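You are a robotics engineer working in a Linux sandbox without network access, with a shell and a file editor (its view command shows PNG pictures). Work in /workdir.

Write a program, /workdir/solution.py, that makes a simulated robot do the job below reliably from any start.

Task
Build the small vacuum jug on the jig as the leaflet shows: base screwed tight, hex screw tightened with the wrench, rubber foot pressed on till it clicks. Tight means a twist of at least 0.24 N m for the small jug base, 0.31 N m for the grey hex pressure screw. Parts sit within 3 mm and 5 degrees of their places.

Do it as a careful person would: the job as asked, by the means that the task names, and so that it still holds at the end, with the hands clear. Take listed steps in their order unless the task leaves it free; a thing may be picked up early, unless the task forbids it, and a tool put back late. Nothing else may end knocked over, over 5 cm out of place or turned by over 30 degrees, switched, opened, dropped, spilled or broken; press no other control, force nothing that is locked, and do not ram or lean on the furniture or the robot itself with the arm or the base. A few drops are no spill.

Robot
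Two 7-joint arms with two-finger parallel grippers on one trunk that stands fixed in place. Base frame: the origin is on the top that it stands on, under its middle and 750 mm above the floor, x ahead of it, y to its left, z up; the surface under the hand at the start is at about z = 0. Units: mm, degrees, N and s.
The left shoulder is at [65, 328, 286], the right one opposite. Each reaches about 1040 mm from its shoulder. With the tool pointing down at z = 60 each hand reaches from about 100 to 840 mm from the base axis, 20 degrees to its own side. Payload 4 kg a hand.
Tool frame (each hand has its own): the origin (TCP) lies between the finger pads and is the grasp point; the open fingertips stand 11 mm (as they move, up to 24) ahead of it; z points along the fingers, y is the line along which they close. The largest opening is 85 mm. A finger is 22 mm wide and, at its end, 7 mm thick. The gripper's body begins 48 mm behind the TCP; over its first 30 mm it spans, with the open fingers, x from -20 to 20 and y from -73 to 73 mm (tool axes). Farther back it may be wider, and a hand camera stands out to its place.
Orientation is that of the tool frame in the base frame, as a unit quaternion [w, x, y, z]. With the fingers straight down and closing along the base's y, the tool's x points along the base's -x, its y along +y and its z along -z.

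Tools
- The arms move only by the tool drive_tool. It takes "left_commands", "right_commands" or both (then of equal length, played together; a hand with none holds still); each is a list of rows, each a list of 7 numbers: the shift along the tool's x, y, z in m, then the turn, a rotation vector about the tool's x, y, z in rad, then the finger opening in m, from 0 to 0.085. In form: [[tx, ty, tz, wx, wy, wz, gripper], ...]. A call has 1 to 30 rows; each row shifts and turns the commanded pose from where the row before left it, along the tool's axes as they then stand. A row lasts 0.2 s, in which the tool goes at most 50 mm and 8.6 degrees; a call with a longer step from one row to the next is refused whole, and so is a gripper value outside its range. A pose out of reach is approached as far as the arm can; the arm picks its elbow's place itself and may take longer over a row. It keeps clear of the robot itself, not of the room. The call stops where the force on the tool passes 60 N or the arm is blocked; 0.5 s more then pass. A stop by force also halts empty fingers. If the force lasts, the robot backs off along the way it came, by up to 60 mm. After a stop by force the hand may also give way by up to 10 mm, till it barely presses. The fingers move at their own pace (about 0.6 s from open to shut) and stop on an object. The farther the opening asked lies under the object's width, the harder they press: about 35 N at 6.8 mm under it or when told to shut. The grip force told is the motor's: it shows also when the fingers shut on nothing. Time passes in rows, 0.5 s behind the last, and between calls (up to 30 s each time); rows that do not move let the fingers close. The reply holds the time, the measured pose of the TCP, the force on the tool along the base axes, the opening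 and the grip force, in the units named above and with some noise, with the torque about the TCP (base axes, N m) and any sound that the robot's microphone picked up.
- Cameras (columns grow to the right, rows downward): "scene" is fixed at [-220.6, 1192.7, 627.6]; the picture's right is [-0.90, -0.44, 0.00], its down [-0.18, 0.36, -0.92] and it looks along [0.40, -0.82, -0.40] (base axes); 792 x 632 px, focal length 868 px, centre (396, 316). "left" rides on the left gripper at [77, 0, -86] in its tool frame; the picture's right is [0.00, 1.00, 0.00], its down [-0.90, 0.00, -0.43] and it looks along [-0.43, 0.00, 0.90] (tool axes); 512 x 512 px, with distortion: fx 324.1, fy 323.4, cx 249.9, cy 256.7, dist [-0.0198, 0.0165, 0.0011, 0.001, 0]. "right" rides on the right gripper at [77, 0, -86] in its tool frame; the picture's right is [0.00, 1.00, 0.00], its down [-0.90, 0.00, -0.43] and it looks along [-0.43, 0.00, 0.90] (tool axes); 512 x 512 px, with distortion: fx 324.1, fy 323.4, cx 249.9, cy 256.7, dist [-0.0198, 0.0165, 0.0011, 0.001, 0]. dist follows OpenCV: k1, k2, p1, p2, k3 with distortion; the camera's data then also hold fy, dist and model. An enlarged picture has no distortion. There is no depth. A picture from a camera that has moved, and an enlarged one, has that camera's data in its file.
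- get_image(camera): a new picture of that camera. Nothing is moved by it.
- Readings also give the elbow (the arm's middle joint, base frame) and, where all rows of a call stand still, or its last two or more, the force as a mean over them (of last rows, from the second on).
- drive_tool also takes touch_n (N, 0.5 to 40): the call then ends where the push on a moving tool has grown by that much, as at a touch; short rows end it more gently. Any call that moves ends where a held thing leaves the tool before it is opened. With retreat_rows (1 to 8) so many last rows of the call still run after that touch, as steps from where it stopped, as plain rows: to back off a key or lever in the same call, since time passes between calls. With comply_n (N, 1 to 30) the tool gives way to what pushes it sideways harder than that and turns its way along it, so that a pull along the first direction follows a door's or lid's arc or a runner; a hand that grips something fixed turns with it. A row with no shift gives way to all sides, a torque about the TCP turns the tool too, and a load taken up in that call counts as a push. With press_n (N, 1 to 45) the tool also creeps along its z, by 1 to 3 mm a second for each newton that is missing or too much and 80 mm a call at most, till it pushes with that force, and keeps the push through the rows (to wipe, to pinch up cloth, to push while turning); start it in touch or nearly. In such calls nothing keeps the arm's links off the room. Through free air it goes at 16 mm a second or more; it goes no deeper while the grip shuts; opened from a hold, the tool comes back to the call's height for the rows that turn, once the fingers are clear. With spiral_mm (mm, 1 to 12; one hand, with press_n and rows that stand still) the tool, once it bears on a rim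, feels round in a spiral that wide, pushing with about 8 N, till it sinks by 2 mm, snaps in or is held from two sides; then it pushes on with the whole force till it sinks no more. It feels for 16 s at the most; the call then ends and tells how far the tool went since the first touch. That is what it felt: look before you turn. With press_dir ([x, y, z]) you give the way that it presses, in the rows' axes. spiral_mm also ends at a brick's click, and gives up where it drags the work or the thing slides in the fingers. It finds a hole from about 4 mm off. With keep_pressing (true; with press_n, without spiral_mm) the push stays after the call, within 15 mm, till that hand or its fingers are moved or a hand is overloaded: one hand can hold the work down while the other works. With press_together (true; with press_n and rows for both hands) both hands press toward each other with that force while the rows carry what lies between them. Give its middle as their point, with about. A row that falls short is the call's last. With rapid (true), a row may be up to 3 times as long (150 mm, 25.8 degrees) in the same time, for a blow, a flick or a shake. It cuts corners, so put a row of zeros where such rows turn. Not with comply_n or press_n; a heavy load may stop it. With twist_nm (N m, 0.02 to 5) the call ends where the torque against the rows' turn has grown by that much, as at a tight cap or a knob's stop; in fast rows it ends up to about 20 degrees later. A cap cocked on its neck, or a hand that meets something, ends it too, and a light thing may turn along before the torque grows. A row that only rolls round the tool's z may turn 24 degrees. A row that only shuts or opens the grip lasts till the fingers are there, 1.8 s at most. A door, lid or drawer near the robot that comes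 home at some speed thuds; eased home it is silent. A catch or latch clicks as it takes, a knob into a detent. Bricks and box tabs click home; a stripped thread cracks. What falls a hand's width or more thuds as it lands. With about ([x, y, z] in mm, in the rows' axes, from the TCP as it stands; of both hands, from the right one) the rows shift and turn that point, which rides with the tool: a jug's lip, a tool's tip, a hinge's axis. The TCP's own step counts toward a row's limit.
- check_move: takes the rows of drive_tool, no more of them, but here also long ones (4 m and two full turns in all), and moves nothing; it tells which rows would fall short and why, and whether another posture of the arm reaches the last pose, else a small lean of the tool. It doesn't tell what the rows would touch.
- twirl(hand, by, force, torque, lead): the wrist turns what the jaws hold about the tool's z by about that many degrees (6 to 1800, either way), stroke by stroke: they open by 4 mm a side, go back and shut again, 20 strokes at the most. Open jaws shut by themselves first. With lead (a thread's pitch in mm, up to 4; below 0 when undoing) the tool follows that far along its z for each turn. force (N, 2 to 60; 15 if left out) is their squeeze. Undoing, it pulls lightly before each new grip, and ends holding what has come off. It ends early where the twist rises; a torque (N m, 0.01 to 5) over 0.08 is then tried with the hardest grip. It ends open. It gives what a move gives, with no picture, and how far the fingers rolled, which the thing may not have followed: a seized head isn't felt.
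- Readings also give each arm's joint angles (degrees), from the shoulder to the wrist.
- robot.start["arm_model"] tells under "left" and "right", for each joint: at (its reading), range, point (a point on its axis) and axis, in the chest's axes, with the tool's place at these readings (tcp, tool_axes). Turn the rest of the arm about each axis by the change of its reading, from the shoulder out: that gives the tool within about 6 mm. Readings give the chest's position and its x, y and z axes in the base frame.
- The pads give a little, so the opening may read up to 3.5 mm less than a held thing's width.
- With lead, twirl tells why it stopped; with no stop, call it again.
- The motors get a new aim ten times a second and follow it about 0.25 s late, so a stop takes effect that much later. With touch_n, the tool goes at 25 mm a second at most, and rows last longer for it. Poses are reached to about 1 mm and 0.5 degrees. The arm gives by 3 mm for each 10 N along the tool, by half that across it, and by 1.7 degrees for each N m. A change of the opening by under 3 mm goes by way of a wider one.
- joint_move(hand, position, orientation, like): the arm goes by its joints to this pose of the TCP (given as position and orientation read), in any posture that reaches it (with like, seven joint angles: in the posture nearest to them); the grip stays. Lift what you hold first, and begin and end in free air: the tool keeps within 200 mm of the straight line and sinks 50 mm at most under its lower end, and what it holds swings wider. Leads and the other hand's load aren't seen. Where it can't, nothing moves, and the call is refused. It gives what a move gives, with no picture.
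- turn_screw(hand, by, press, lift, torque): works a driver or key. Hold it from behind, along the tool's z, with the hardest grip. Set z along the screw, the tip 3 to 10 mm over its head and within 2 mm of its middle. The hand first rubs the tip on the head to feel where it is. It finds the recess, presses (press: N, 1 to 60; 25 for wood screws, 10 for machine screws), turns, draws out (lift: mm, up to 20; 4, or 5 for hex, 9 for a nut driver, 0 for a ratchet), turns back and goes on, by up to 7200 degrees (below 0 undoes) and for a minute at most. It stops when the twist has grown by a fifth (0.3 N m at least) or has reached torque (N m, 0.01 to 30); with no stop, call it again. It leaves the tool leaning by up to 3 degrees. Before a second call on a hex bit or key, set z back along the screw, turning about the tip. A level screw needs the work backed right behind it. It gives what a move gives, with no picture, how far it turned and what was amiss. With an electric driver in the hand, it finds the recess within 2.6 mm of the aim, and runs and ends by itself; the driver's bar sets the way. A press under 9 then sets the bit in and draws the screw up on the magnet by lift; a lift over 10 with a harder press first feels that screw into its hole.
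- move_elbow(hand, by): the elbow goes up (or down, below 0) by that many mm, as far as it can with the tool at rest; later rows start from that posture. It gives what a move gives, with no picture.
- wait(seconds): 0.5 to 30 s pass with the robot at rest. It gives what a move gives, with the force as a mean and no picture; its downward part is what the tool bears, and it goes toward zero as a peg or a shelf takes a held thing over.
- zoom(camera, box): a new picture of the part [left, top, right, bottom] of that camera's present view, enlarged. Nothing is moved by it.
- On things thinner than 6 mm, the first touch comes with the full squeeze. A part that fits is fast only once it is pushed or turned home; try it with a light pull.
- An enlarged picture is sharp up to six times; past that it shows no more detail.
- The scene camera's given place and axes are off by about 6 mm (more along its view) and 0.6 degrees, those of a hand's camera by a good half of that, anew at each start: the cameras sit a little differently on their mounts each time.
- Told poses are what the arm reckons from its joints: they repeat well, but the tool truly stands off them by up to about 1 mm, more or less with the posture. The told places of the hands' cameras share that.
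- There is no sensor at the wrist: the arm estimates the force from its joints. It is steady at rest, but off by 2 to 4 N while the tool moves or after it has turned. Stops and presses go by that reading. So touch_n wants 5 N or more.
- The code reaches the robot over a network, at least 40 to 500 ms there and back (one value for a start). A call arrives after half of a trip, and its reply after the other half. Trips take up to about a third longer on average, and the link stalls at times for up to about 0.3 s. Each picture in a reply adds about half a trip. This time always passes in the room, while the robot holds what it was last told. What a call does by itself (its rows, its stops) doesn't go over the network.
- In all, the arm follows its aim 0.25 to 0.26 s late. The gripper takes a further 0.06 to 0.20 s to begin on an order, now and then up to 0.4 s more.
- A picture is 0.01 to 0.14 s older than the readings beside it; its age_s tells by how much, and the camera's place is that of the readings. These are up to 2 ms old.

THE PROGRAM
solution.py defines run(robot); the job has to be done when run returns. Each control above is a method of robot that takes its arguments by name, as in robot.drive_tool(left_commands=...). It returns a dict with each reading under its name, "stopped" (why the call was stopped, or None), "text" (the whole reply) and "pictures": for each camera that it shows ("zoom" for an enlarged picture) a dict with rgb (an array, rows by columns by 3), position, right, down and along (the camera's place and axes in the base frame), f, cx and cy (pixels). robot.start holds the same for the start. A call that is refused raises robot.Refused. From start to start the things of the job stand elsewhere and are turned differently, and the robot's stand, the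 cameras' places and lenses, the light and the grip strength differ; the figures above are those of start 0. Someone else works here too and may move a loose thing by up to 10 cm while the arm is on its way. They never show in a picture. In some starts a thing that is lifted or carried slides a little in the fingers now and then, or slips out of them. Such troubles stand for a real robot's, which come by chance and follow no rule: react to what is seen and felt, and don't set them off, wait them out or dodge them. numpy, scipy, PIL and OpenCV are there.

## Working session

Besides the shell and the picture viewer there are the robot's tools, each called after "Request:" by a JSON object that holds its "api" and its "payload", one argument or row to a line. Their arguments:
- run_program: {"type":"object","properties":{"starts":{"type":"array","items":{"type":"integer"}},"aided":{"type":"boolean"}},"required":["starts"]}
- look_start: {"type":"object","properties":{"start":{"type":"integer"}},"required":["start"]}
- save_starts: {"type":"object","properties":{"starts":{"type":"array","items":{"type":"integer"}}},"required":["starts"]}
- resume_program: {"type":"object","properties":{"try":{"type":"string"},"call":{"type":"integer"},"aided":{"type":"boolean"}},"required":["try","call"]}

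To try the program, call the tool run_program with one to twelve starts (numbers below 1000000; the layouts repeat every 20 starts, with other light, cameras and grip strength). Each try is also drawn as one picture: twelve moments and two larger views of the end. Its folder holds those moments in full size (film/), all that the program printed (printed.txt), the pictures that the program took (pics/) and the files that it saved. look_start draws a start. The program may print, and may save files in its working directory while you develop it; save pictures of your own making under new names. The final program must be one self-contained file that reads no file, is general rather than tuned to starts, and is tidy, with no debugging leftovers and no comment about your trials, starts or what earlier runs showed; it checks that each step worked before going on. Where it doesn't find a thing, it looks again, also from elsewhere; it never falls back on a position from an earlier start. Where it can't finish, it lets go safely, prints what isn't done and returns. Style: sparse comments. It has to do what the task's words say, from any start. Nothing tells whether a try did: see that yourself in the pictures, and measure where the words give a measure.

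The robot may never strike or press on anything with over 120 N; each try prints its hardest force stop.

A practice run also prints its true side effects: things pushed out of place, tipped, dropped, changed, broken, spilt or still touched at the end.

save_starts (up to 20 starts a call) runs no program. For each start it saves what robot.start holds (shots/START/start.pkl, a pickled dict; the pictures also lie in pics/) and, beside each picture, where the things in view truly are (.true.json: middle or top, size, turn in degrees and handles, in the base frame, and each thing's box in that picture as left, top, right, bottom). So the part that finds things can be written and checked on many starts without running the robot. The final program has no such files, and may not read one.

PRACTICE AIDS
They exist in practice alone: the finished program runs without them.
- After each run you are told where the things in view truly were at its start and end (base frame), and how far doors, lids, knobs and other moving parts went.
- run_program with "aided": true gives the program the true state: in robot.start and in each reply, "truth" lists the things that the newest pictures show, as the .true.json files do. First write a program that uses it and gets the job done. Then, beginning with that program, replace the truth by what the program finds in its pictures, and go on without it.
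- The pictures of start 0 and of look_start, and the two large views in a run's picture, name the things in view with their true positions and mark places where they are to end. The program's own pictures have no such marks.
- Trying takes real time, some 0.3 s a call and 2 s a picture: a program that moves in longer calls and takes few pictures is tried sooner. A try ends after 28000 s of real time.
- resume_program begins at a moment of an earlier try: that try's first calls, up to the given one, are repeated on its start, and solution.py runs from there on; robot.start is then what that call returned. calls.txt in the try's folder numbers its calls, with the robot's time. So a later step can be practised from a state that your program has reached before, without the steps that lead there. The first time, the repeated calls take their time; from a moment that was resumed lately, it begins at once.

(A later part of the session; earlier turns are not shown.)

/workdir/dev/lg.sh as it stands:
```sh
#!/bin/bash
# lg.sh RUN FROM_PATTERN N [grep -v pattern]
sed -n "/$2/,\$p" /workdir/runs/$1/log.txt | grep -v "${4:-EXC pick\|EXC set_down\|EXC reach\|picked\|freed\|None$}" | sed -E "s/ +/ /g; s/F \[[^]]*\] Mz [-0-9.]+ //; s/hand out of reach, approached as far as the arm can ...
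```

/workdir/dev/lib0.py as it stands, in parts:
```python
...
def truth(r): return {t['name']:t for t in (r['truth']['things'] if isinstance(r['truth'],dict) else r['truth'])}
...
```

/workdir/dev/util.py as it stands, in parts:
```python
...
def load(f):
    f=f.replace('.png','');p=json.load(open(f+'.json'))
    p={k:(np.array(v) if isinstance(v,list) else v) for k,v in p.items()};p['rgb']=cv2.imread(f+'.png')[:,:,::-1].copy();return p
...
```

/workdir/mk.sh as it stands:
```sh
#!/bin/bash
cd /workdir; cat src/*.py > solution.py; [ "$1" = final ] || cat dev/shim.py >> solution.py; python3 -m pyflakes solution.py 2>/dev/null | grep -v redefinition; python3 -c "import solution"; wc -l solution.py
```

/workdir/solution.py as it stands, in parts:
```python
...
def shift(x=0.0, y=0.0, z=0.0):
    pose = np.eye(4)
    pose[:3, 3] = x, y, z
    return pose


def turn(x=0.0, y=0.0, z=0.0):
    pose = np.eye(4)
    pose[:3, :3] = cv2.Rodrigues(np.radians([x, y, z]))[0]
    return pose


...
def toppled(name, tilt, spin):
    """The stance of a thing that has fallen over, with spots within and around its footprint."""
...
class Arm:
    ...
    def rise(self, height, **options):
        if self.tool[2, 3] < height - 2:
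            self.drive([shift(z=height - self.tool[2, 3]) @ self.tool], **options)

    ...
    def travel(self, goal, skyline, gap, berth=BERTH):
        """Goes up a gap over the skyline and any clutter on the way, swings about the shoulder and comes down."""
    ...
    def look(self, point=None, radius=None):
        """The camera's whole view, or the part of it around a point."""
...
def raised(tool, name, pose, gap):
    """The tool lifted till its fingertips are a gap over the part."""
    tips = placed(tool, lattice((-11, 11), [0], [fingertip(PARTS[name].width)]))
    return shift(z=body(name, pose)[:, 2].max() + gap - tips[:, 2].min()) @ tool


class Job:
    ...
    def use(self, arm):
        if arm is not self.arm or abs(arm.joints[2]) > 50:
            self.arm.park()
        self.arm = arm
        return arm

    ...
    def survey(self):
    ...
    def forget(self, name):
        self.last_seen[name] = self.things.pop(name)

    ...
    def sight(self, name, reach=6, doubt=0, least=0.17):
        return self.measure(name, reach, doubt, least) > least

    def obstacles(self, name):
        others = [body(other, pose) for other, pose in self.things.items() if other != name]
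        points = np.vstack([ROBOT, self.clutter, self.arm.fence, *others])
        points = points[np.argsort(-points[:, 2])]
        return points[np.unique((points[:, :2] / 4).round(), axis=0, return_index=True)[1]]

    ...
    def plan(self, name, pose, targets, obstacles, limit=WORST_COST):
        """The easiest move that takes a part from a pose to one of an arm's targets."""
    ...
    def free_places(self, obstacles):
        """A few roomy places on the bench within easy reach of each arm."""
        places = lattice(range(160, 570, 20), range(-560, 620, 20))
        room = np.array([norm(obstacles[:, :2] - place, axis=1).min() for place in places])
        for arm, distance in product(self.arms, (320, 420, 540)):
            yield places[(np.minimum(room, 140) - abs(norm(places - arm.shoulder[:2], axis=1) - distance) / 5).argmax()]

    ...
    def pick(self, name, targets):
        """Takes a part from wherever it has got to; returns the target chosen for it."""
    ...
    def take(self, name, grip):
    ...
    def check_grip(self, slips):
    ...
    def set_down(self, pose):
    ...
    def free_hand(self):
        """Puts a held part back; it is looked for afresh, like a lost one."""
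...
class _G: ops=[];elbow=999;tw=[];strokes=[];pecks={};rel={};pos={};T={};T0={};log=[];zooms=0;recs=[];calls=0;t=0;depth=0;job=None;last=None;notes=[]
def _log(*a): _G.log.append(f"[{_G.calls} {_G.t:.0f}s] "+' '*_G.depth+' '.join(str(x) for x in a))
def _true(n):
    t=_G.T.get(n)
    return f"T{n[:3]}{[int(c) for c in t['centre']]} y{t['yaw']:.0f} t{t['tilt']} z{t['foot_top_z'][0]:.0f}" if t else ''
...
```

```bash
cd /workdir && sed -n 331,620p src/e_job.py
```

```text
        if not self.over_jig(pose):
            self.sources[name].append(pose)
        arm.rise(arm.tool[2, 3] + 25, pace=7)

    def check_grip(self, slips):
        arm, name, part = self.arm, self.held, PARTS[self.held]
        pose = arm.tool @ self.grip
        view = arm.look(placed(pose, [0, 0, 0.65 * part.height]), max(part.radius + 20, 0.45 * part.height))
        pose, score = fit_held(view, name, pose, arm.tool, slips)
        if score < (0.12 if name in self.last_seen else 0.17):
            raise Trouble(f"the {name} has shifted in the fingers")
        self.grip = inv(arm.tool) @ pose

    def carry(self, pose):
        """Brings the held part to a pose, over everything that stands on the bench."""
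        goal = pose @ inv(self.grip)
        hang = max(tool[2, 3] - body(self.held, tool @ self.grip)[:, 2].min() for tool in (self.arm.tool, goal))
        self.arm.travel(goal, self.skyline, 25 + max(hang, 30), 60 if self.held == "wrench" else BERTH)

    def release(self):
        arm, name = self.arm, self.held
        self.things[name], self.held = arm.tool @ self.grip, None
        arm.let_go()
        if name == "wrench" and tilt_of(arm.tool) < 130:
            # Its bar may rest on the slanting fingers.
            arm.drive([shift(z=-5) @ arm.tool], pace=5)
        arm.drive([arm.tool @ shift(z=-50)], pace=15)
        arm.rise(raised(arm.tool, name, self.things[name], 20)[2, 3], pace=15)

    def set_down(self, pose):
        arm, name = self.arm, self.held
        self.carry(shift(z=45 if upright(self.sources[name][-1]) else 80) @ pose)
        if upright(pose) and not upright(self.sources[name][-1]) and PARTS[name].height >= 75:
            self.check_grip(SWINGS)
            swung = tilt_of(arm.tool @ self.grip) > 6
            if swung and self.cost(arm, name, pose, pose @ inv(self.grip), self.obstacles(name)) > 50:
                raise Trouble(f"the {name} has swung too far in the fingers")
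            arm.reach(shift(z=35) @ pose @ inv(self.grip), spin=4)
        for pace in (2.5, 1):
            arm.drive([shift(z=-12) @ pose @ inv(self.grip)], pace=pace, touch_n=5)
        self.release()
        self.things[name] = pose

    # Work on the jig

    def over_jig(self, pose):
        return norm((origin(pose) - origin(self.things["jig"]))[:2]) < 20

    def seats(self, name, arm):
        """The poses in which an arm may set a part on the jig."""
        period = {"shell": 360, "wrench": 60}.get(name, 20)
        yaw = yaw_of(self.things["screw"] if name == "wrench" else arm.jig)
        return [shift(*origin(arm.jig)[:2], PARTS[name].seat) @ turn(z=yaw + k) for k in range(0, 360, period)]

    def aim(self, target):
        """Holds the part beside the jug, looks at both and returns the target centred on the mating part."""
        name, part = self.held, PARTS[self.held]
        aside = [0, 0, 0] if part.mate is None else [35, 50, 0] if name == "wrench" else [part.radius + 25, 0, 0]
        aside = placed(turn(z=yaw_of(target @ inv(self.grip))), aside)
        self.carry(shift(*aside[:2], part.entry - part.seat + 30) @ target)
        self.check_grip([(depth, 0) for depth in (0, -4, -8, -12, *np.arange(3, part.height - part.hold, 4))])
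        if part.mate is None or not self.sight(part.mate, 3):
            return target
        spin = wrap(yaw_of(self.things["screw"]) - yaw_of(target), 60) if name == "wrench" else 0
        return nudged(target, [*(origin(self.things[part.mate]) - origin(target))[:2], 0, 0, 0, spin])

    def lower(self, target):
        """Feels the held part down onto its seat, trying the likeliest spot nearby wherever it catches."""
        arm, part = self.arm, PARTS[self.held]
        seated = target @ inv(self.grip)
        gap = (arm.tool @ self.grip)[2, 3] - part.seat - 5
        odds = np.exp(-0.4 * norm(PECKS, axis=1) ** 2)
        arm.reach(shift(z=gap + 5) @ seated, pace=15)
        for _ in range(10):
            goal = shift(*PECKS[odds.argmax()]) @ seated
            arm.drive([shift(z=gap + 3) @ goal], pace=5)
            if not (gap > 25 and arm.drive([shift(z=20) @ goal], pace=4, touch_n=6)):
                arm.drive([shift(z=0 if self.held == "ring" else -12) @ goal], pace=1.5, touch_n=5)
            *touched, gap = origin(arm.tool @ self.grip) - origin(target)
            if gap < part.slack:
                return True
            odds *= 0.05 + 0.95 * ramp(norm(PECKS - touched, axis=1), 0.4, 1.1)
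            arm.drive([shift(z=5) @ arm.tool], pace=5)
        return False

    def hangs_on_post(self, name):
        post = origin(self.arm.jig)
        view = self.arm.look(post + [0, 0, 90], 45)
        return max(refit([view], name, shift(*post[:2], z), 2)[1] for z in range(55, 126, 5)) > 0.21

    def seen_in_place(self, name):
        """Looks down on the jug, from several sides if need be."""
        arm, part, post = self.arm, PARTS[name], origin(self.arm.jig)
        self.things[name] = shift(*post[:2], part.seat) @ turn(z=yaw_of(self.things[name]))
        top = max(self.skyline, part.seat + part.height)
        arm.jaws = WIDE_OPEN
        for roll in (np.clip(arm.polar(arm.tool)[3], -100, 100), 60, -60):
            arm.travel(shift(*post[:2], top + 50) @ pointing(arm.facing(post) + roll) @ shift(-55), top, 50)
            if name == "ring":
                return not self.hangs_on_post(name)
            if self.sight(name, 3, 30 if SHAPES[name].period else 0, least=0.12):
                return True
        return False

    def feel_height(self, name):
        """Rests the fingertips on a part on the jig and returns the height of its bottom."""
        arm, pose = self.arm, self.things[name]
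        opening, rest = PARTS[name].feel
        top = placed(pose, [0, 0, rest + fingertip(opening)])
        tool = shift(*top) @ pointing(arm.facing(top) + np.clip(arm.polar(arm.tool)[3], -100, 100))
        arm.set_jaws(opening)
        arm.travel(shift(z=25) @ tool, self.skyline, 45)
        for _ in range(2):
            if arm.tool[2, 3] > top[2] + 1.5:
                arm.drive([shift(z=-9) @ tool], pace=1.5, touch_n=5)
        return pose[2, 3] + arm.tool[2, 3] - top[2]

    def put_on(self, name):
        part = PARTS[name]
        target = self.pick(name, {arm: self.seats(name, arm) for arm in self.arms})
        try:
            if not any(self.lower(self.aim(target)) for _ in range(2)):
                raise Trouble(f"the {name} does not go into its place")
            self.release()
        except Lost:
            if not self.over_jig(self.arm.tool @ self.grip):
                raise
            self.release()
        if not self.seen_in_place(name):
            raise Trouble(f"the {name} is not to be seen in its place")
        if part.feel:
            self.things[name][2, 3] = self.feel_height(name)
        if abs(self.things[name][2, 3] - part.seat) > part.slack:
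            raise Trouble(f"the {name} does not sit at its height")
        if name != "wrench":
            self.skyline = max(self.skyline, part.seat + part.height)

    def stroke(self, name):
        """Takes a fresh grip and turns a part clockwise; returns the twist that it ended with."""
        arm, part, pose = self.arm, PARTS[name], self.things[name]
        period, yaw = SHAPES[name].period, arm.facing(origin(pose)) + 120
        spare = (yaw - yaw_of(pose)) % period if period else 0
        tool = grasp(name, pose, yaw - spare)
        above = raised(tool, name, pose, 12)
        arm.rise(above[2, 3], pace=20)
        arm.jaws = part.width + 14
        arm.roll_to(tool)
        arm.reach(tool, [above], pace=5, touch_n=7)
        arm.close_on(part.width)
        idle, lean_in = arm.twist, 1.2 if part.pitch else 0
        angles = np.linspace(0, 240 - spare, int((240 - spare) / 7) + 2)[1:]
        if arm.drive([nudged(tool, [0, 0, -lean_in - part.pitch * angle / 360, 0, 0, -angle]) for angle in angles],
                     twist_nm=0.5):
            # The arm slackens after a stop, so the twist is built up again in small steps.
            for _ in range(18):
                if arm.twist - idle < part.tight + 0.35:
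                    arm.drive([arm.tool @ turn(z=2.5)])
        turned = wrap(yaw_of(tool) - yaw_of(arm.tool) - 120) + 120
        self.things[name] = nudged(pose, [0, 0, -part.pitch * turned / 360, 0, 0, -turned])
        self.things[name][2, 3] = max(self.things[name][2, 3], part.seat - part.thread)
        loaded = arm.steady_twist()
        arm.let_go()
        twist = loaded - arm.steady_twist()
        arm.rise(above[2, 3] + 20, pace=20)
        if period and not self.sight(name, 2, period // 2):
            raise Trouble(f"the {name} is out of sight")
        return twist

    def tighten(self, name):
        """Turns till two strokes have ended with enough twist, as a single reading may be too high."""
        firm = 0
        for _ in range(12):
            firm += self.stroke(name) > PARTS[name].tight + 0.07
            if firm == 2:
                return
        raise Trouble(f"turning the {name} meets too little resistance")

    def check_home(self, name):
        part = PARTS[name]
        self.things[name][2, 3] = part.seat - part.thread
        if self.feel_height(name) > part.seat - part.thread + 2:
            raise Trouble(f"the {name} is tight before it is home")

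    # The leaflet's steps

    def place_shell(self):
        self.put_on("shell")
        views = self.arm.look_around(placed(self.things["shell"], [0, 0, 50]), 100)
        self.things["shell"], _ = refit(views, "shell", self.things["shell"], 3, 180)
        if abs(wrap(yaw_of(self.things["shell"]) - yaw_of(self.arm.jig))) > 8:
            raise Trouble("the handle is not between the pins")

    def screw_base(self):
        self.tighten("base")
        self.check_home("base")

    def remove_wrench(self):
        """A wrench that falls off the jug on its way back is left lying till the jug is built."""
        if "wrench" not in self.things:
            with suppress(Trouble):
                self.search("wrench")
        if "wrench" in self.things and self.over_jig(self.things["wrench"]):
            self.return_wrench()

    def return_wrench(self):
        home = next(filter(upright, self.sources["wrench"]))
        if "wrench" not in self.things or not alike(self.things["wrench"], home):
            self.set_down(self.pick("wrench", dict.fromkeys(self.arms, [home])))
            if not self.sight("wrench"):
                self.forget("wrench")
                raise Trouble("the wrench does not stand in its place")

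    def press_foot(self):
        arm = self.arm
        for force in (20, 35):
            self.feel_height("foot")
            arm.drive([arm.tool] * 8, press_n=force)
            arm.rise(arm.tool[2, 3] + 25, pace=10)
            if "snap" in arm.heard:
                return
        raise Trouble("the foot does not click")

    def steps(self):
        return [("finding the jig", self.survey),
                ("shell on the jig", self.place_shell),
                ("seal ring in the shell", partial(self.put_on, "ring")),
                ("liner in the shell", partial(self.put_on, "liner")),
                ("cushion on the liner", partial(self.put_on, "cushion")),
                ("base on the shell", partial(self.put_on, "base")),
                ("base screwed tight", self.screw_base),
                ("screw in the base", partial(self.put_on, "screw")),
                ("screw started", partial(self.stroke, "screw")),
                ("wrench on the screw", partial(self.put_on, "wrench")),
                ("screw tightened", partial(self.tighten, "wrench")),
                ("wrench off the screw", self.remove_wrench),
                ("screw checked", partial(self.check_home, "screw")),
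                ("foot on the base", partial(self.put_on, "foot")),
                ("foot pressed home", self.press_foot),
                ("wrench put back", self.return_wrench)]

    def free_hand(self):
        """Puts a held part back; it is looked for afresh, like a lost one."""
        name = self.held
        if name and self.arm.load_width:
            with suppress(Lost):
                self.set_down(self.sources[name][-1])
        if self.held:
            self.release()
        if name:
            self.lose_track(name)

    def insist(self, step):
        """Repeats a step that fails; a slip says little against trying once more."""
        patience = 20
        while True:
            try:
                return step()
            except self.setbacks as setback:
                patience -= 1 if isinstance(setback, Lost) else 4
                if patience <= 0:
                    raise
                print(f"Trying again: {setback}.")
                self.free_hand()

    def build(self):
        steps = self.steps()
        try:
            while steps:
                self.insist(steps[0][1])
                steps.pop(0)
            print("The jug is built.")
        except self.setbacks as setback:
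            print(f"Stopped: {setback}. Not done: {', '.join(label for label, _ in steps)}.")
        with suppress(*self.setbacks):
            self.free_hand()
        with suppress(*self.setbacks):
            self.arm.park()


def run(robot):
    Job(robot).build()
```

```bash
cd /workdir && for f in e_first e_drop2 e_drop3 e_inj e_inj2; do echo "== $f"; cat dev/$f.py; done; ls runs | tail -30 | tr '\n' ' '; cat runs/039_start317/printed.txt
```

```text
== e_first


_st=Job.steps
Job.steps=lambda s:_st(s)[:3]
== e_drop2

def _run(robot):
    job=Job(robot);job.survey();rng=np.random.default_rng(int(job.arms[0].mount[0]*1e6)%9999)
    for n in DROPS:
        _G.notes=[];_log('=====',n)
        try:
            seats={a:job.seats(n,a) for a in job.arms} if 'screw' in job.things or n!='wrench' else dict.fromkeys(job.arms,[job.things[n]])
            job.pick(n,seats);home=job.sources[n][0]
            arm=job.arm;arm.rise(arm.tool[2,3]+rng.uniform(90,170))
            arm.drive([arm.tool@turn(y=rng.uniform(-4,4) if n in('liner',) else rng.choice([-1,1])*rng.uniform(8,25),x=rng.choice([-15,15]) if n=='wrench' else 0)])
            arm.load_width=None;arm.set_jaws(85);arm.rise(arm.tool[2,3]+80);job.free_hand()
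            def step():
                job.pick(n,seats);job.arm.rise(230);job.check_grip([(0,0),(4,0),(8,0)]);job.set_down(job.sources[n][-1]);job.sight(n)
            try: step()
            except Trouble as e: print(' again',e);job.free_hand();step()
            t=_G.T[n]
            print(n,'OK' if t['tilt']%180<3 else 'BAD',[x.replace(' '+n,'') for x in _G.notes if not x.startswith(('slide','moved '+n))])
        except (Trouble,robot.Refused) as e:
            print(n,'X',e,_true(n));job.free_hand()
    _G.notes=[]
== e_drop3

def _run(robot):
    job=Job(robot);job.survey();rng=np.random.default_rng(int(job.arms[0].mount[0]*1e6)%9999);n='wrench'
    for k in range(N):
        _G.notes=[];_log('=====',n)
        try:
            job.pick(n,dict.fromkeys(job.arms,[job.things[n]]))
            arm=job.arm;arm.rise(arm.tool[2,3]+rng.uniform(20,60))
            arm.drive([arm.tool@turn(x=rng.choice([-34,34]))])
            arm.load_width=None;arm.set_jaws(85);arm.drive([arm.tool@shift(z=-80)]);arm.drive([shift(*origin(arm.tool))@pointing(yaw_of(arm.tool))]);job.free_hand()
            job.insist(job.return_wrench)
            t=_G.T[n]
            print('OK' if t['tilt']%180<3 else 'BAD',[x.replace(' '+n,'') for x in _G.notes[_G.notes.index("search wrench")+1:]])
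        except (Trouble,robot.Refused) as e:
            print(n,'X',e,_true(n));job.free_hand();break
    _G.notes=[]
== e_inj


_st=Job.steps
def _steps(s):
    L=_st(s)
    def flip():
        a=[175,-165,35,-25][int(abs(s.things['shell'][0,3])*10)%4];print('flip',a);s.things['shell']=s.things['shell']@turn(z=a)
    return [L[0],('flip',flip),L[1]]
Job.steps=_steps
== e_inj2


def _run(robot):
    job=Job(robot);job.survey()
    n='wrench';_G.notes=[]
    try:
        job.pick(n,dict.fromkeys(job.arms,[job.things[n]]))
        arm=job.arm;home=job.sources[n][-1];arm.rise(arm.tool[2,3]+20)
        G=[shift(*origin(home)[:2])@turn(z=yaw_of(home))@shift(20*s,0,0)@turn(y=35*s)@shift(-20*s,0,0) for s in (1,-1)]
        g=min(G,key=lambda g:arm.strain(g@inv(job.grip)))
        arm.drive([shift(z=25)@g@inv(job.grip)],pace=10,spin=4);arm.drive([shift(z=-3)@g@inv(job.grip)],pace=2,touch_n=5)
        arm.load_width=None;job.free_hand()
        job.insist(job.return_wrench)
        t=_G.T[n];print('OK' if t['tilt']<3 else 'BAD',[x.replace(' '+n,'') for x in _G.notes])
    except (Trouble,robot.Refused) as e:
        print(n,'X',e,_true(n));job.free_hand()
    _G.notes=[]
036_start5 036_start9 037_start1 038_start240 038_start241 038_start242 038_start243 038_start244 038_start245 038_start246 038_start247 038_start248 038_start249 038_start250 038_start251 039_start312 039_start313 039_start314 039_start315 039_start316 039_start317 039_start318 039_start319 039_start320 039_start321 039_start322 039_start323 041_start312 041_start314 041_start322 Trying again: a part slipped out of the fingers.
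Trying again: the cushion could not be picked up.
Trying again: the cushion could not be picked up.
Trying again: a part slipped out of the fingers.
Trying again: the cushion could not be picked up.
Trying again: the cushion could not be picked up.
Trying again: a part slipped out of the fingers.
Stopped: a part slipped out of the fingers. Not done: cushion on the liner, base on the shell, base screwed tight, screw in the base, screw started, wrench on the screw, screw tightened, wrench off the screw, screw checked, foot on the base, foot pressed home, wrench put back.
```

```bash
cd /workdir && cp -r src src_v5 && cat > dev/e_flip.py <<'EOF'

def _flip(job,n):
    pose,obs=job.things[n],job.obstacles(n)
    for tilt in (90,165):
        rest=toppled(n,tilt,0)[0]
        spots=[shift(*p)@turn(z=y)@rest@turn(z=s) for p in job.free_places(obs) for y in range(0,360,30) for s in range(0,360,15 if tilt==90 else 360)]
        pose=job.things[n]
        mv=job.plan(n,pose,dict.fromkeys(job.arms,spots),obs)
        job.use(mv.arm).jaws=85;job.arm.travel(raised(pose@inv(mv.grip),n,pose,45),job.skyline,55);job.sight(n)
        job.take(n,mv.grip);job.set_down(mv.target);job.arm.look()
        _log('FLIP',_true(n))
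        if _G.T[n]['tilt']>170:break
    job.forget(n)
def _run(robot):
    job=Job(robot);job.survey()
    for n in DROPS:
        _log('=====',n)
        try:
            seats={a:job.seats(n,a) for a in job.arms}
            _flip(job,n);_G.notes=[];t0=_G.T[n]['tilt']
            job.pick(n,seats);job.arm.rise(230);job.check_grip([(0,0),(4,0),(8,0)]);job.set_down(job.sources[n][-1]);job.sight(n)
            t=_G.T[n]
            print(n,t0,'OK' if t['tilt']<3 else 'BAD',[x.replace(' '+n,'') for x in _G.notes if not x.startswith(('slide','moved '+n))])
        except (Trouble,robot.Refused) as e:
            print(n,'X',e,_true(n),[x.replace(' '+n,'') for x in _G.notes if not x.startswith(('slide','moved '+n))]);job.free_hand()
    _G.notes=[]
EOF
./mk.sh && (echo; echo "DROPS=['cushion']"; cat dev/e_flip.py) >> solution.py && python3 -c "import solution"; grep -h "tilt" shots/1000/pics/*scene*.true.json | head -3; ls runs/039_start317 | head -20; python3 - <<'EOF'
import json,glob
d=json.load(open(glob.glob('/workdir/runs/038_start240/truth.json')[0]))
print(d['red rubber cushion'])
EOF
```

```text
1471 solution.py
{"time_s": 0.0, "things": [{"name": "small jug shell", "centre": [295.0, 240.0, 53.0], "size": [101.0, 72.0, 106.0], "yaw": 17.0, "tilt": 0, "foot_top_z": [0.0, 106.0], "handles": [[250.0, 227.0, 40.0]], "box": [203, 316, 260, 413]}, {"name": "small seal ring", "centre": [385.0, 486.0, 37.0], "size": [43.0, 43.0, 6.0], "yaw": -90.0, "tilt": 0, "foot_top_z": [34.0, 40.0], "box": [157, 305, 186, 319]}, {"name": "small glass liner", "centre": [378.0, 275.0, 29.0], "size": [57.0, 57.0, 132.0], "yaw": -174.0, "tilt": 90, "foot_top_z": [-9.0, 67.0], "box": [258, 334, 291, 383]}, {"name": "red rubber cushion", "centre": [485.0, 370.0, 7.0], "size": [43.0, 43.0, 15.0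], "yaw": 145.0, "tilt": 0, "foot_top_z": [0.0, 15.0], "box": [259, 321, 286, 339]}, {"name": "small jug base", "centre": [294.0, -4.0, 38.0], "size": [72.0, 72.0, 75.0], "yaw": -98.0, "tilt": 0, "foot_top_z": [0.0, 75.0], "handles": [[294.0, -4.0, 65.0]], "box": [339, 400, 403, 487]}, {"name": "grey hex pressure screw", "centre": [272.0, -88.0, 11.0], "size": [31.0, 27.0, 22.0], "yaw": 160.0, "tilt": 0, "foot_top_z": [0.0, 22.0], "box": [404, 480, 430, 510]}, {"name": "grey rubber foot", "centre": [398.0, -298.0, 11.0], "size": [58.0, 58.0, 22.0], "yaw": -42.0, "tilt": 0, "foot_top_z": [0.0, 22.0], "box": [625, 495, 687, 546]}, {"name": "bench socket wrench", "centre": [448.0, -107.0, 36.0], "size": [200.0, 43.0, 72.0], "yaw": -91.0, "tilt": 0, "foot_top_z": [0.0, 72.0], "handles": [[448.0, -107.0, 65.0]]}, {"name": "leaflet", "centre": [593.0, 79.0, 133.0], "size": [420.0, 193.0, 265.0], "yaw": -89.0, "tilt": 0, "foot_top_z": [0.0, 265.0], "box": [313, 155, 640, 390]}]}
calls.txt
film
film.png
pics
printed.txt
solution.py
{'name': 'red rubber cushion', 'centre': [485.0, 370.0, 7.0], 'size': [43.0, 43.0, 15.0], 'yaw': 145.0, 'tilt': 0, 'foot_top_z': [0.0, 15.0]}
```

Request:
{"api": "run_program", "payload": {
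  "starts": [317,3,6,9],
  "aided": true
}}

```text
start 317: the program ran to its end; ended at 176 s after 68 calls; force stops 0; side effects: none; picture: runs/042_start317/film.png
truly, at the start (base frame, mm): small jug shell middle [81.0, 208.0, 53.0], turned -115.0 degrees; small seal ring middle [335.0, 536.0, 37.0], turned -90.0 degrees; small glass liner middle [297.0, 352.0, 66.0], turned -177.0 degrees; red rubber cushion middle [199.0, 418.0, 7.0], turned 48.0 degrees; small jug base middle [84.0, -163.0, 38.0], turned 14.0 degrees; grey hex pressure screw middle [98.0, 41.0, 11.0], turned 88.0 degrees; grey rubber foot middle [336.0, -216.0, 11.0], turned -43.0 degrees; bench socket wrench middle [406.0, 6.0, 36.0], turned -92.0 degrees; leaflet middle [558.0, 238.0, 133.0], turned -90.0 degrees; box of rubber feet middle [595.0, -270.0, 35.0], turned -94.0 degrees; box of cushions middle [605.0, 660.0, 30.0], turned -85.0 degrees
truly, at the end (base frame, mm): small jug shell middle [81.0, 208.0, 53.0], turned -115.0 degrees; small seal ring middle [335.0, 536.0, 37.0], turned -90.0 degrees; small glass liner middle [297.0, 352.0, 66.0], turned -177.0 degrees; red rubber cushion middle [541.0, -80.0, 21.0], turned -59.0 degrees; small jug base middle [84.0, -163.0, 38.0], turned 14.0 degrees; grey hex pressure screw middle [98.0, 41.0, 11.0], turned 88.0 degrees; grey rubber foot middle [336.0, -216.0, 11.0], turned -43.0 degrees
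~~^^^^^^^^^^^^^^^
  File "solution.py", line 1493, in _run
    _flip(job,n);_G.notes=[];t0=_G.T[n]['tilt']
    ~~~~~^^^^^^^
  File "solution.py", line 1482, in _flip
    job.use(mv.arm).jaws=85;job.arm.travel(raised(pose@inv(mv.grip),n,pose,45),job.skyline,55);job.sight(n)
    ^^^^^^^^^^^^^^^^^^^^
AttributeError: 'NoneType' object has no attribute 'jaws' and no __dict__ for setting new attributes

elbow 413 cpu 20 []

start 3: the program ran to its end; ended at 130 s after 53 calls; force stops 0; side effects: none; picture: runs/042_start3/film.png
truly, at the start (base frame, mm): small jug shell middle [253.0, 355.0, 53.0], turned -90.0 degrees; small seal ring middle [385.0, 286.0, 37.0], turned -90.0 degrees; small glass liner middle [211.0, 210.0, 66.0], turned 41.0 degrees; red rubber cushion middle [272.0, 121.0, 7.0], turned -142.0 degrees; small jug base middle [162.0, -69.0, 38.0], turned 111.0 degrees; grey hex pressure screw middle [235.0, -334.0, 11.0], turned -90.0 degrees; grey rubber foot middle [137.0, -214.0, 11.0], turned -34.0 degrees; leaflet middle [553.0, -28.0, 133.0], turned -91.0 degrees; bench socket wrench middle [369.0, -277.0, 36.0], turned -108.0 degrees
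truly, at the end (base frame, mm): small jug shell middle [253.0, 355.0, 53.0], turned -90.0 degrees; small seal ring middle [385.0, 286.0, 37.0], turned -90.0 degrees; small glass liner middle [211.0, 210.0, 66.0], turned 41.0 degrees; red rubber cushion middle [272.0, 121.0, 7.0], turned -142.0 degrees; small jug base middle [162.0, -69.0, 38.0], turned 111.0 degrees; grey hex pressure screw middle [235.0, -334.0, 11.0], turned -90.0 degrees; grey rubber foot middle [137.0, -214.0, 11.0], turned -34.0 degrees; bench socket wrench middle [369.0, -277.0, 36.0], turned -108.0 degrees
~~^^^^^^^^^^^^^^^
  File "solution.py", line 1493, in _run
    _flip(job,n);_G.notes=[];t0=_G.T[n]['tilt']
    ~~~~~^^^^^^^
  File "solution.py", line 1482, in _flip
    job.use(mv.arm).jaws=85;job.arm.travel(raised(pose@inv(mv.grip),n,pose,45),job.skyline,55);job.sight(n)
    ^^^^^^^^^^^^^^^^^^^^
AttributeError: 'NoneType' object has no attribute 'jaws' and no __dict__ for setting new attributes

elbow 551 cpu 22 []

start 6: the program ran to its end; ended at 160 s after 63 calls; force stops 0; side effects: none; picture: runs/042_start6/film.png
truly, at the start (base frame, mm): small jug shell middle [382.0, 119.0, 53.0], turned 134.0 degrees; small seal ring middle [385.0, 286.0, 37.0], turned -90.0 degrees; small glass liner middle [139.0, 192.0, 66.0], turned 174.0 degrees; red rubber cushion middle [207.0, 82.0, 7.0], turned -155.0 degrees; small jug base middle [320.0, -310.0, 38.0], turned -109.0 degrees; grey hex pressure screw middle [318.0, -204.0, 11.0], turned -98.0 degrees; grey rubber foot middle [274.0, -429.0, 11.0], turned -151.0 degrees; leaflet middle [596.0, 43.0, 133.0], turned -95.0 degrees; bench socket wrench middle [442.0, -311.0, 36.0], turned -108.0 degrees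; box of rubber feet middle [645.0, -520.0, 35.0], turned -94.0 degrees
truly, at the end (base frame, mm): small jug shell middle [382.0, 119.0, 53.0], turned 134.0 degrees; small seal ring middle [385.0, 286.0, 37.0], turned -90.0 degrees; small glass liner middle [139.0, 192.0, 66.0], turned 174.0 degrees; red rubber cushion middle [161.0, -175.0, 21.0], turned -92.0 degrees; small jug base middle [320.0, -310.0, 38.0], turned -109.0 degrees; grey hex pressure screw middle [318.0, -204.0, 11.0], turned -98.0 degrees; grey rubber foot middle [274.0, -429.0, 11.0], turned -151.0 degrees; bench socket wrench middle [442.0, -311.0, 36.0], turned -108.0 degrees
cushion X the left hand did not get where it was sent Tcus[161, -175, 21] y-92 t88 z-9 []
elbow 467 cpu 21 []

start 9: the program ran to its end; ended at 170 s after 64 calls; force stops 0; side effects: none; picture: runs/042_start9/film.png
truly, at the start (base frame, mm): small jug shell middle [182.0, 56.0, 53.0], turned -112.0 degrees; small seal ring middle [335.0, 436.0, 37.0], turned -90.0 degrees; small glass liner middle [271.0, 273.0, 66.0], turned 143.0 degrees; red rubber cushion middle [394.0, 140.0, 7.0], turned -52.0 degrees; small jug base middle [137.0, 240.0, 38.0], turned -94.0 degrees; grey hex pressure screw middle [378.0, 40.0, 11.0], turned 169.0 degrees; grey rubber foot middle [246.0, -278.0, 11.0], turned -81.0 degrees; box of cushions middle [605.0, 560.0, 30.0], turned -85.0 degrees; bench socket wrench middle [394.0, -117.0, 36.0], turned -101.0 degrees; leaflet middle [561.0, 108.0, 133.0], turned -90.0 degrees
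truly, at the end (base frame, mm): small jug shell middle [182.0, 56.0, 53.0], turned -112.0 degrees; small seal ring middle [335.0, 436.0, 37.0], turned -90.0 degrees; small glass liner middle [271.0, 273.0, 66.0], turned 143.0 degrees; red rubber cushion middle [159.0, -143.0, 21.0], turned -91.0 degrees; small jug base middle [137.0, 240.0, 38.0], turned -94.0 degrees; grey hex pressure screw middle [378.0, 40.0, 11.0], turned 169.0 degrees; grey rubber foot middle [246.0, -278.0, 11.0], turned -81.0 degrees
~~^^^^^^^^^^^^^^^
  File "solution.py", line 1493, in _run
    _flip(job,n);_G.notes=[];t0=_G.T[n]['tilt']
    ~~~~~^^^^^^^
  File "solution.py", line 1482, in _flip
    job.use(mv.arm).jaws=85;job.arm.travel(raised(pose@inv(mv.grip),n,pose,45),job.skyline,55);job.sight(n)
    ^^^^^^^^^^^^^^^^^^^^
AttributeError: 'NoneType' object has no attribute 'jaws' and no __dict__ for setting new attributes

elbow 366 cpu 24 []
```

```bash
cd /workdir && sed -i 's/for s in range(0,360,15 if tilt==90 else 360)/for s in range(0,360,15)/; s/for tilt in (90,165)/for tilt in (90,150)/' dev/e_flip.py && ./mk.sh && (echo; echo "DROPS=['cushion']"; cat dev/e_flip.py) >> solution.py && python3 -c "import solution"; dev/lg.sh 042_start6 ===== 30
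```

```text
1471 solution.py
[43 101s] ===== cushion
[43 101s] plan cushion 19 left pick [-42 441 26 27 35] place [-108 538 28 108 -55] [ 167 -180 21] y180 t90
[46 124s] sight cushion True 0.50 [207 82 0] y0 t0 d [-0 1 0 0] Tcus[207, 82, 7] y-155 t0 z0 z# 16
[49 130s] took cushion op 42 [ 35 46 -10 108 -11 58 -21] Tcus[206, 83, 33] y-155 t0 z25
[54 150s] ! ['r20: touch'] [142, -180, 31] op 42 Tcus[160, -180, 21] y-90 t90 z-9
[55 151s] ! ['r4: touch'] [142, -181, 30] op 42 Tcus[160, -181, 22] y-89 t90 z-9
[58 155s] set [ 167 -180 21] y180 t90 ['Tcus[161, -175, 21] y-92 t88 z-9']
[59 155s] FLIP Tcus[161, -175, 21] y-92 t88 z-9
[59 155s] plan cushion 25 left pick [ -52 640 26 -127 -60] place [-55 569 28 69 44] [ 162 -180 18] y180 t165
[61 158s] ! ["left (row 5: the arm would meet the robot's body; short by 22 mm and 0 degrees)"] [175, -136, 190] op 85 
[62 159s] ! ["left (row 1: the arm would meet the robot's body; short by 8 mm and 4 degrees)"] [175, -136, 190] op 85 
[63 160s] ! ["left (row 1: the arm would meet the robot's body; short by 2 mm and 8 degrees)"] [175, -136, 190] op 85 
```

Request:
{"api": "run_program", "payload": {
  "starts": [317,3,9],
  "aided": true
}}

```text
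start 317: the program ran to its end; ended at 268 s after 110 calls; force stops 0; side effects: none; picture: runs/043_start317/film.png
truly, at the start (base frame, mm): small jug shell middle [81.0, 208.0, 53.0], turned -115.0 degrees; small seal ring middle [335.0, 536.0, 37.0], turned -90.0 degrees; small glass liner middle [297.0, 352.0, 66.0], turned -177.0 degrees; red rubber cushion middle [199.0, 418.0, 7.0], turned 48.0 degrees; small jug base middle [84.0, -163.0, 38.0], turned 14.0 degrees; grey hex pressure screw middle [98.0, 41.0, 11.0], turned 88.0 degrees; grey rubber foot middle [336.0, -216.0, 11.0], turned -43.0 degrees; bench socket wrench middle [406.0, 6.0, 36.0], turned -92.0 degrees; leaflet middle [558.0, 238.0, 133.0], turned -90.0 degrees; box of rubber feet middle [595.0, -270.0, 35.0], turned -94.0 degrees; box of cushions middle [605.0, 660.0, 30.0], turned -85.0 degrees
truly, at the end (base frame, mm): small jug shell middle [81.0, 208.0, 53.0], turned -115.0 degrees; small seal ring middle [335.0, 536.0, 37.0], turned -90.0 degrees; small glass liner middle [297.0, 352.0, 66.0], turned -177.0 degrees; red rubber cushion middle [168.0, -90.0, 7.0], turned 120.0 degrees; small jug base middle [84.0, -163.0, 38.0], turned 14.0 degrees; grey hex pressure screw middle [98.0, 41.0, 11.0], turned 88.0 degrees; grey rubber foot middle [336.0, -216.0, 11.0], turned -43.0 degrees; bench socket wrench middle [406.0, 6.0, 36.0], turned -92.0 degrees
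cushion X a part slipped out of the fingers Tcus[168, -90, 7] y120 t180 z0 ['search', 'via 180>90']
elbow 412 cpu 29 []

start 3: the program ran to its end; ended at 124 s after 50 calls; force stops 0; side effects: none; picture: runs/043_start3/film.png
truly, at the start (base frame, mm): small jug shell middle [253.0, 355.0, 53.0], turned -90.0 degrees; small seal ring middle [385.0, 286.0, 37.0], turned -90.0 degrees; small glass liner middle [211.0, 210.0, 66.0], turned 41.0 degrees; red rubber cushion middle [272.0, 121.0, 7.0], turned -142.0 degrees; small jug base middle [162.0, -69.0, 38.0], turned 111.0 degrees; grey hex pressure screw middle [235.0, -334.0, 11.0], turned -90.0 degrees; grey rubber foot middle [137.0, -214.0, 11.0], turned -34.0 degrees; leaflet middle [553.0, -28.0, 133.0], turned -91.0 degrees; bench socket wrench middle [369.0, -277.0, 36.0], turned -108.0 degrees
truly, at the end (base frame, mm): small jug shell middle [253.0, 355.0, 53.0], turned -90.0 degrees; small seal ring middle [385.0, 286.0, 37.0], turned -90.0 degrees; small glass liner middle [211.0, 210.0, 66.0], turned 41.0 degrees; red rubber cushion middle [272.0, 121.0, 7.0], turned -142.0 degrees; small jug base middle [162.0, -69.0, 38.0], turned 111.0 degrees; grey hex pressure screw middle [235.0, -334.0, 11.0], turned -90.0 degrees; grey rubber foot middle [137.0, -214.0, 11.0], turned -34.0 degrees; bench socket wrench middle [369.0, -277.0, 36.0], turned -108.0 degrees
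~~^^^^^^^^^^^^^^^
  File "solution.py", line 1493, in _run
    _flip(job,n);_G.notes=[];t0=_G.T[n]['tilt']
    ~~~~~^^^^^^^
  File "solution.py", line 1482, in _flip
    job.use(mv.arm).jaws=85;job.arm.travel(raised(pose@inv(mv.grip),n,pose,45),job.skyline,55);job.sight(n)
    ^^^^^^^^^^^^^^^^^^^^
AttributeError: 'NoneType' object has no attribute 'jaws' and no __dict__ for setting new attributes

elbow 555 cpu 19 []

start 9: the program ran to its end; ended at 409 s after 170 calls; force stops 0; side effects: none; picture: runs/043_start9/film.png
truly, at the start (base frame, mm): small jug shell middle [182.0, 56.0, 53.0], turned -112.0 degrees; small seal ring middle [335.0, 436.0, 37.0], turned -90.0 degrees; small glass liner middle [271.0, 273.0, 66.0], turned 143.0 degrees; red rubber cushion middle [394.0, 140.0, 7.0], turned -52.0 degrees; small jug base middle [137.0, 240.0, 38.0], turned -94.0 degrees; grey hex pressure screw middle [378.0, 40.0, 11.0], turned 169.0 degrees; grey rubber foot middle [246.0, -278.0, 11.0], turned -81.0 degrees; box of cushions middle [605.0, 560.0, 30.0], turned -85.0 degrees; bench socket wrench middle [394.0, -117.0, 36.0], turned -101.0 degrees; leaflet middle [561.0, 108.0, 133.0], turned -90.0 degrees
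truly, at the end (base frame, mm): small jug shell middle [182.0, 56.0, 53.0], turned -112.0 degrees; small seal ring middle [335.0, 436.0, 37.0], turned -90.0 degrees; small glass liner middle [271.0, 273.0, 66.0], turned 143.0 degrees; red rubber cushion middle [161.0, -139.0, 7.0], turned 19.0 degrees; small jug base middle [137.0, 240.0, 38.0], turned -94.0 degrees; grey hex pressure screw middle [378.0, 40.0, 11.0], turned 169.0 degrees; grey rubber foot middle [246.0, -278.0, 11.0], turned -81.0 degrees; bench socket wrench middle [394.0, -117.0, 36.0], turned -101.0 degrees
cushion 180 OK ['search', 'via 180>90', 'search', 'via 90>0']
elbow 369 cpu 29 []
```

```bash
cd /workdir && sed -n '/FLIP/,$p' runs/043_start317/log.txt | cut -c1-220 | tail -22; echo; sed -n '/FLIP/,$p' runs/043_start9/log.txt | cut -c1-220 | sed -n '8,30p'; grep -n "" runs/039_start317/calls.txt | sed -n '125,175p' | cut -c1-200
```

```text
[62 156s] plan cushion 18.1 left pick [-40.0 633.4  32.3  70.0   0.0] place [-66.1 598.5  25.2  96.1 -60.0] [543.4 -78.0  21.1] y-150.0 t150
[65 164s] ! ['left hand out of reach, approached as far as the arm can: row 1'] [545.2, -76.3, 189.9] F [0.6, 1.0, 1.9] Mz -0.52 op 85.2 
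[67 168s] sight cushion True 0.52 [546.3 -75.7  21.5] y-149.9 t90 d [-0.5  0.4  0.0  0.1] Tcus[540, -80, 21] y-60 t90 z-4 z# 18
[70 175s] took cushion op 42.5 [ 39  58  -3  60   3  63 -72] Tcus[540, -79, 47] y-59 t90 z21
[73 181s]  ! ['left hand out of reach, approached as far as the arm can: row 1'] [534.9, -83.8, 191.8] F [-2.1, -0.9, -1.7] Mz 0.35 op 42.5 Tcus[541, -80, 182] y-136 t150 z162
[76 193s]   ! ['r4: touch'] [534.0, -81.9, 25.1] F [-0.3, 0.6, 0.4] Mz -0.02 op 42.5 Tcus[540, -79, 15] y-136 t150 z-4
[77 195s]   ! ['r4: touch'] [534.0, -82.0, 25.0] F [0.5, 0.1, 0.7] Mz 0.01 op 42.5 Tcus[540, -79, 15] y-136 t150 z-4
[80 198s] set [543.4 -78.0  21.1] y-150.0 t150 ['Tcus[535, -82, 7] y-138 t180 z0']
[81 198s] FLIP Tcus[535, -82, 7] y-138 t180 z0
[93 221s]   spot cushion 340 [534.7 -80.5  14.5] y0.0 t180 ['37t180', '13t0', '11t90', '10t90'] Tcus[535, -82, 7] y-138 t180 z0 # 9
[99 229s]   spot cushion 35 [535.2 -80.6  14.5] y0.0 t180 ['30t180', '7t0', '5t90', '5t90'] Tcus[535, -82, 7] y-138 t180 z0 # 10
[99 229s]   plan cushion None
[99 229s]   plan cushion 15.2 right pick [ 52.4 457.6  25.2 -82.4 -45.0] place [ 82.7 479.6  29.1  37.3  45.0] [236.1 -53.2  21.5] y-60.0 t90
[102 251s]  sight cushion True 0.44 [535.7 -81.4  14.5] y0.0 t180 d [ 0.5 -0.8  0.0  0.0] Tcus[535, -82, 7] y-138 t180 z0 z# 26
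[105 256s]  took cushion op 42.8 [  74   55   34  106   43   26 -123] Tcus[535, -81, 33] y-136 t180 z25
[107 265s]     SLIDE cushion [ 95.3 -50.2 147.1   0.0] tool [204.4 -39.8 189.5]
[107 265s]     ! ['heard: thud', 'r30: the held thing left the tool'] [204.4, -39.8, 189.5] F [1.3, -2.2, -2.3] Mz -0.39 op 33.2 Tcus[168, -90, 7] y120 t180 z0
[107 265s]    EXC drive  Lost('a part slipped out of the fingers') 
[107 265s]   EXC reach  Lost('a part slipped out of the fingers') 
[107 265s]  EXC set_down  Lost('a part slipped out of the fingers') 
[107 265s] EXC pick ('cushion',) Lost('a part slipped out of the fingers') 
[110 268s] freed

[77 194s] FLIP Tcus[158, -132, 7] y20 t180 z0
[88 215s]   spot cushion 340 [ 158.9 -133.6   14.5] y0.0 t180 ['33t180', '15t0', '12t90', '11t90'] Tcus[158, -132, 7] y20 t180 z0 # 9
[95 225s]   spot cushion 35 [ 158.8 -133.6   14.5] y0.0 t180 ['22t180', '6t0', '6t90', '5t90'] Tcus[158, -132, 7] y20 t180 z0 # 10
[95 225s]   plan cushion None
[95 225s]   plan cushion 20.7 left pick [ -54.9  566.4   25.2 -125.1  -45.0] place [-54.3 578.6  29.1  54.3  45.0] [ 167.8 -140.0   21.5] y180.0 t90
[103 252s]  sight cushion True 0.44 [ 157.7 -131.3   14.5] y0.0 t180 d [-1.1  2.3  0.0  0.0] Tcus[158, -132, 7] y20 t180 z0 z# 26
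[106 258s]  took cushion op 42.8 [ 38  64 -32  80 -11  66 127] Tcus[157, -132, 32] y20 t180 z25
[112 280s]    ! ['r5: touch'] [180.5, -140.1, 29.8] F [-0.1, 0.7, -0.9] Mz 0.12 op 42.8 Tcus[163, -140, 21] y-90 t90 z-6
[113 282s]    ! ['r4: touch'] [180.4, -140.1, 29.7] F [0.8, -0.2, 1.3] Mz -0.01 op 42.8 Tcus[163, -140, 21] y-90 t90 z-6
[116 285s]  set [ 167.8 -140.0   21.5] y180.0 t90 ['Tcus[163, -137, 21] y-90 t90 z-4']
[128 307s]   spot cushion 340 [ 170.0 -138.4   21.5] y177.5 t90 ['28t90', '28t90', '28t90', '28t90'] Tcus[163, -137, 21] y-90 t90 z-4 # 11
[134 317s]   spot cushion 35 [ 170.7 -138.4   21.5] y179.2 t90 ['26t90', '26t90', '26t90', '9t90'] Tcus[163, -137, 21] y-90 t90 z-4 # 12
[134 317s]   plan cushion 20.4 left pick [-106.1  483.9   29.1  105.3  -45.0] place [-50.3 463.7  25.7  80.3  45.0] [ 160.0 -140.0    0.0] y-150.0 t0
[145 347s]  took cushion op 42.8 [  84   59  -37   98   74   82 -159] Tcus[162, -137, 47] y-89 t90 z21
[148 357s]   ! ['left hand out of reach, approached as far as the arm can: row 1'] [167.0, -137.4, 189.8] F [-0.8, -0.7, 0.2] Mz -0.22 op 42.8 Tcus[161, -141, 172] y19 t0 z164
[151 369s]    ! ['r5: touch'] [167.2, -135.2, 25.5] F [1.1, -0.8, 1.3] Mz -0.11 op 42.4 Tcus[161, -139, 8] y19 t0 z0
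[152 371s]    ! ['r4: touch'] [167.0, -135.4, 25.5] F [0.5, 0.8, 0.1] Mz -0.03 op 42.4 Tcus[161, -139, 8] y19 t0 z0
[154 373s]  set [ 160.0 -140.0    0.0] y-150.0 t0 ['Tcus[161, -139, 7] y19 t0 z0']
[154 373s]   plan cushion 2.7 left pick [-78.0 480.5  23.8   3.0   0.0] place [-48.1 321.8 175.8   3.1   0.0] [275.0  90.5 152.0] y-120.0 t0
[158 386s]  sight cushion True 0.42 [ 160.7 -138.8    0.0] y-150.0 t0 d [0.7 1.2 0.0 0.0] Tcus[161, -139, 7] y19 t0 z0 z# 34
[161 391s]  took cushion op 42.8 [ 65  44 -20  98  20  42 -20] Tcus[160, -140, 33] y19 t0 z25
[161 391s] picked cushion op 42.8 gf 31.7 [ 65  44 -20  98  20  42 -20]
[163 393s] inhand cushion [ 160.5 -139.0  206.6] y-150.0 t0 [46, 49, 26] used [-0.4 -0.3 -0.0 -0.0 -0.0] Tcus[160, -140, 214] y19 t0 z207 z# 35
125:125 254.9 s drive_tool
126:126 255.7 s drive_tool
127:127 261.6 s drive_tool
128:128 261.7 s zoom
129:129 265.0 s drive_tool
130:130 266.0 s drive_tool
131:131 267.4 s drive_tool
132:132 269.0 s drive_tool
133:133 271.1 s drive_tool
134:134 272.1 s drive_tool
135:135 273.5 s drive_tool
136:136 274.8 s drive_tool
137:137 277.6 s drive_tool
138:138 277.7 s zoom
139:139 280.0 s drive_tool
140:140 280.1 s zoom
141:141 282.4 s drive_tool
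142:142 282.4 s zoom
143:143 286.3 s drive_tool
144:144 286.4 s zoom
145:145 288.6 s drive_tool
146:146 288.7 s zoom
147:147 291.0 s drive_tool
148:148 291.3 s zoom
149:149 305.9 s drive_tool
150:150 311.8 s drive_tool
151:151 311.9 s zoom
152:152 315.2 s drive_tool
153:153 316.2 s drive_tool
154:154 317.6 s drive_tool
155:155 319.1 s drive_tool
156:156 320.7 s drive_tool
157:157 325.8 s drive_tool
158:158 332.4 s drive_tool
159:159 333.8 s drive_tool
160:160 335.1 s drive_tool
161:161 336.1 s drive_tool
162:162 337.4 s drive_tool
163:163 339.2 s drive_tool
164:164 341.4 s drive_tool
165:165 341.5 s zoom
166:166 343.8 s drive_tool
167:167 343.9 s zoom
168:168 346.2 s drive_tool
169:169 346.3 s zoom
170:170 350.8 s drive_tool
171:171 350.9 s zoom
172:172 353.2 s drive_tool
173:173 353.3 s zoom
174:174 355.6 s drive_tool
175:175 355.6 s zoom
```

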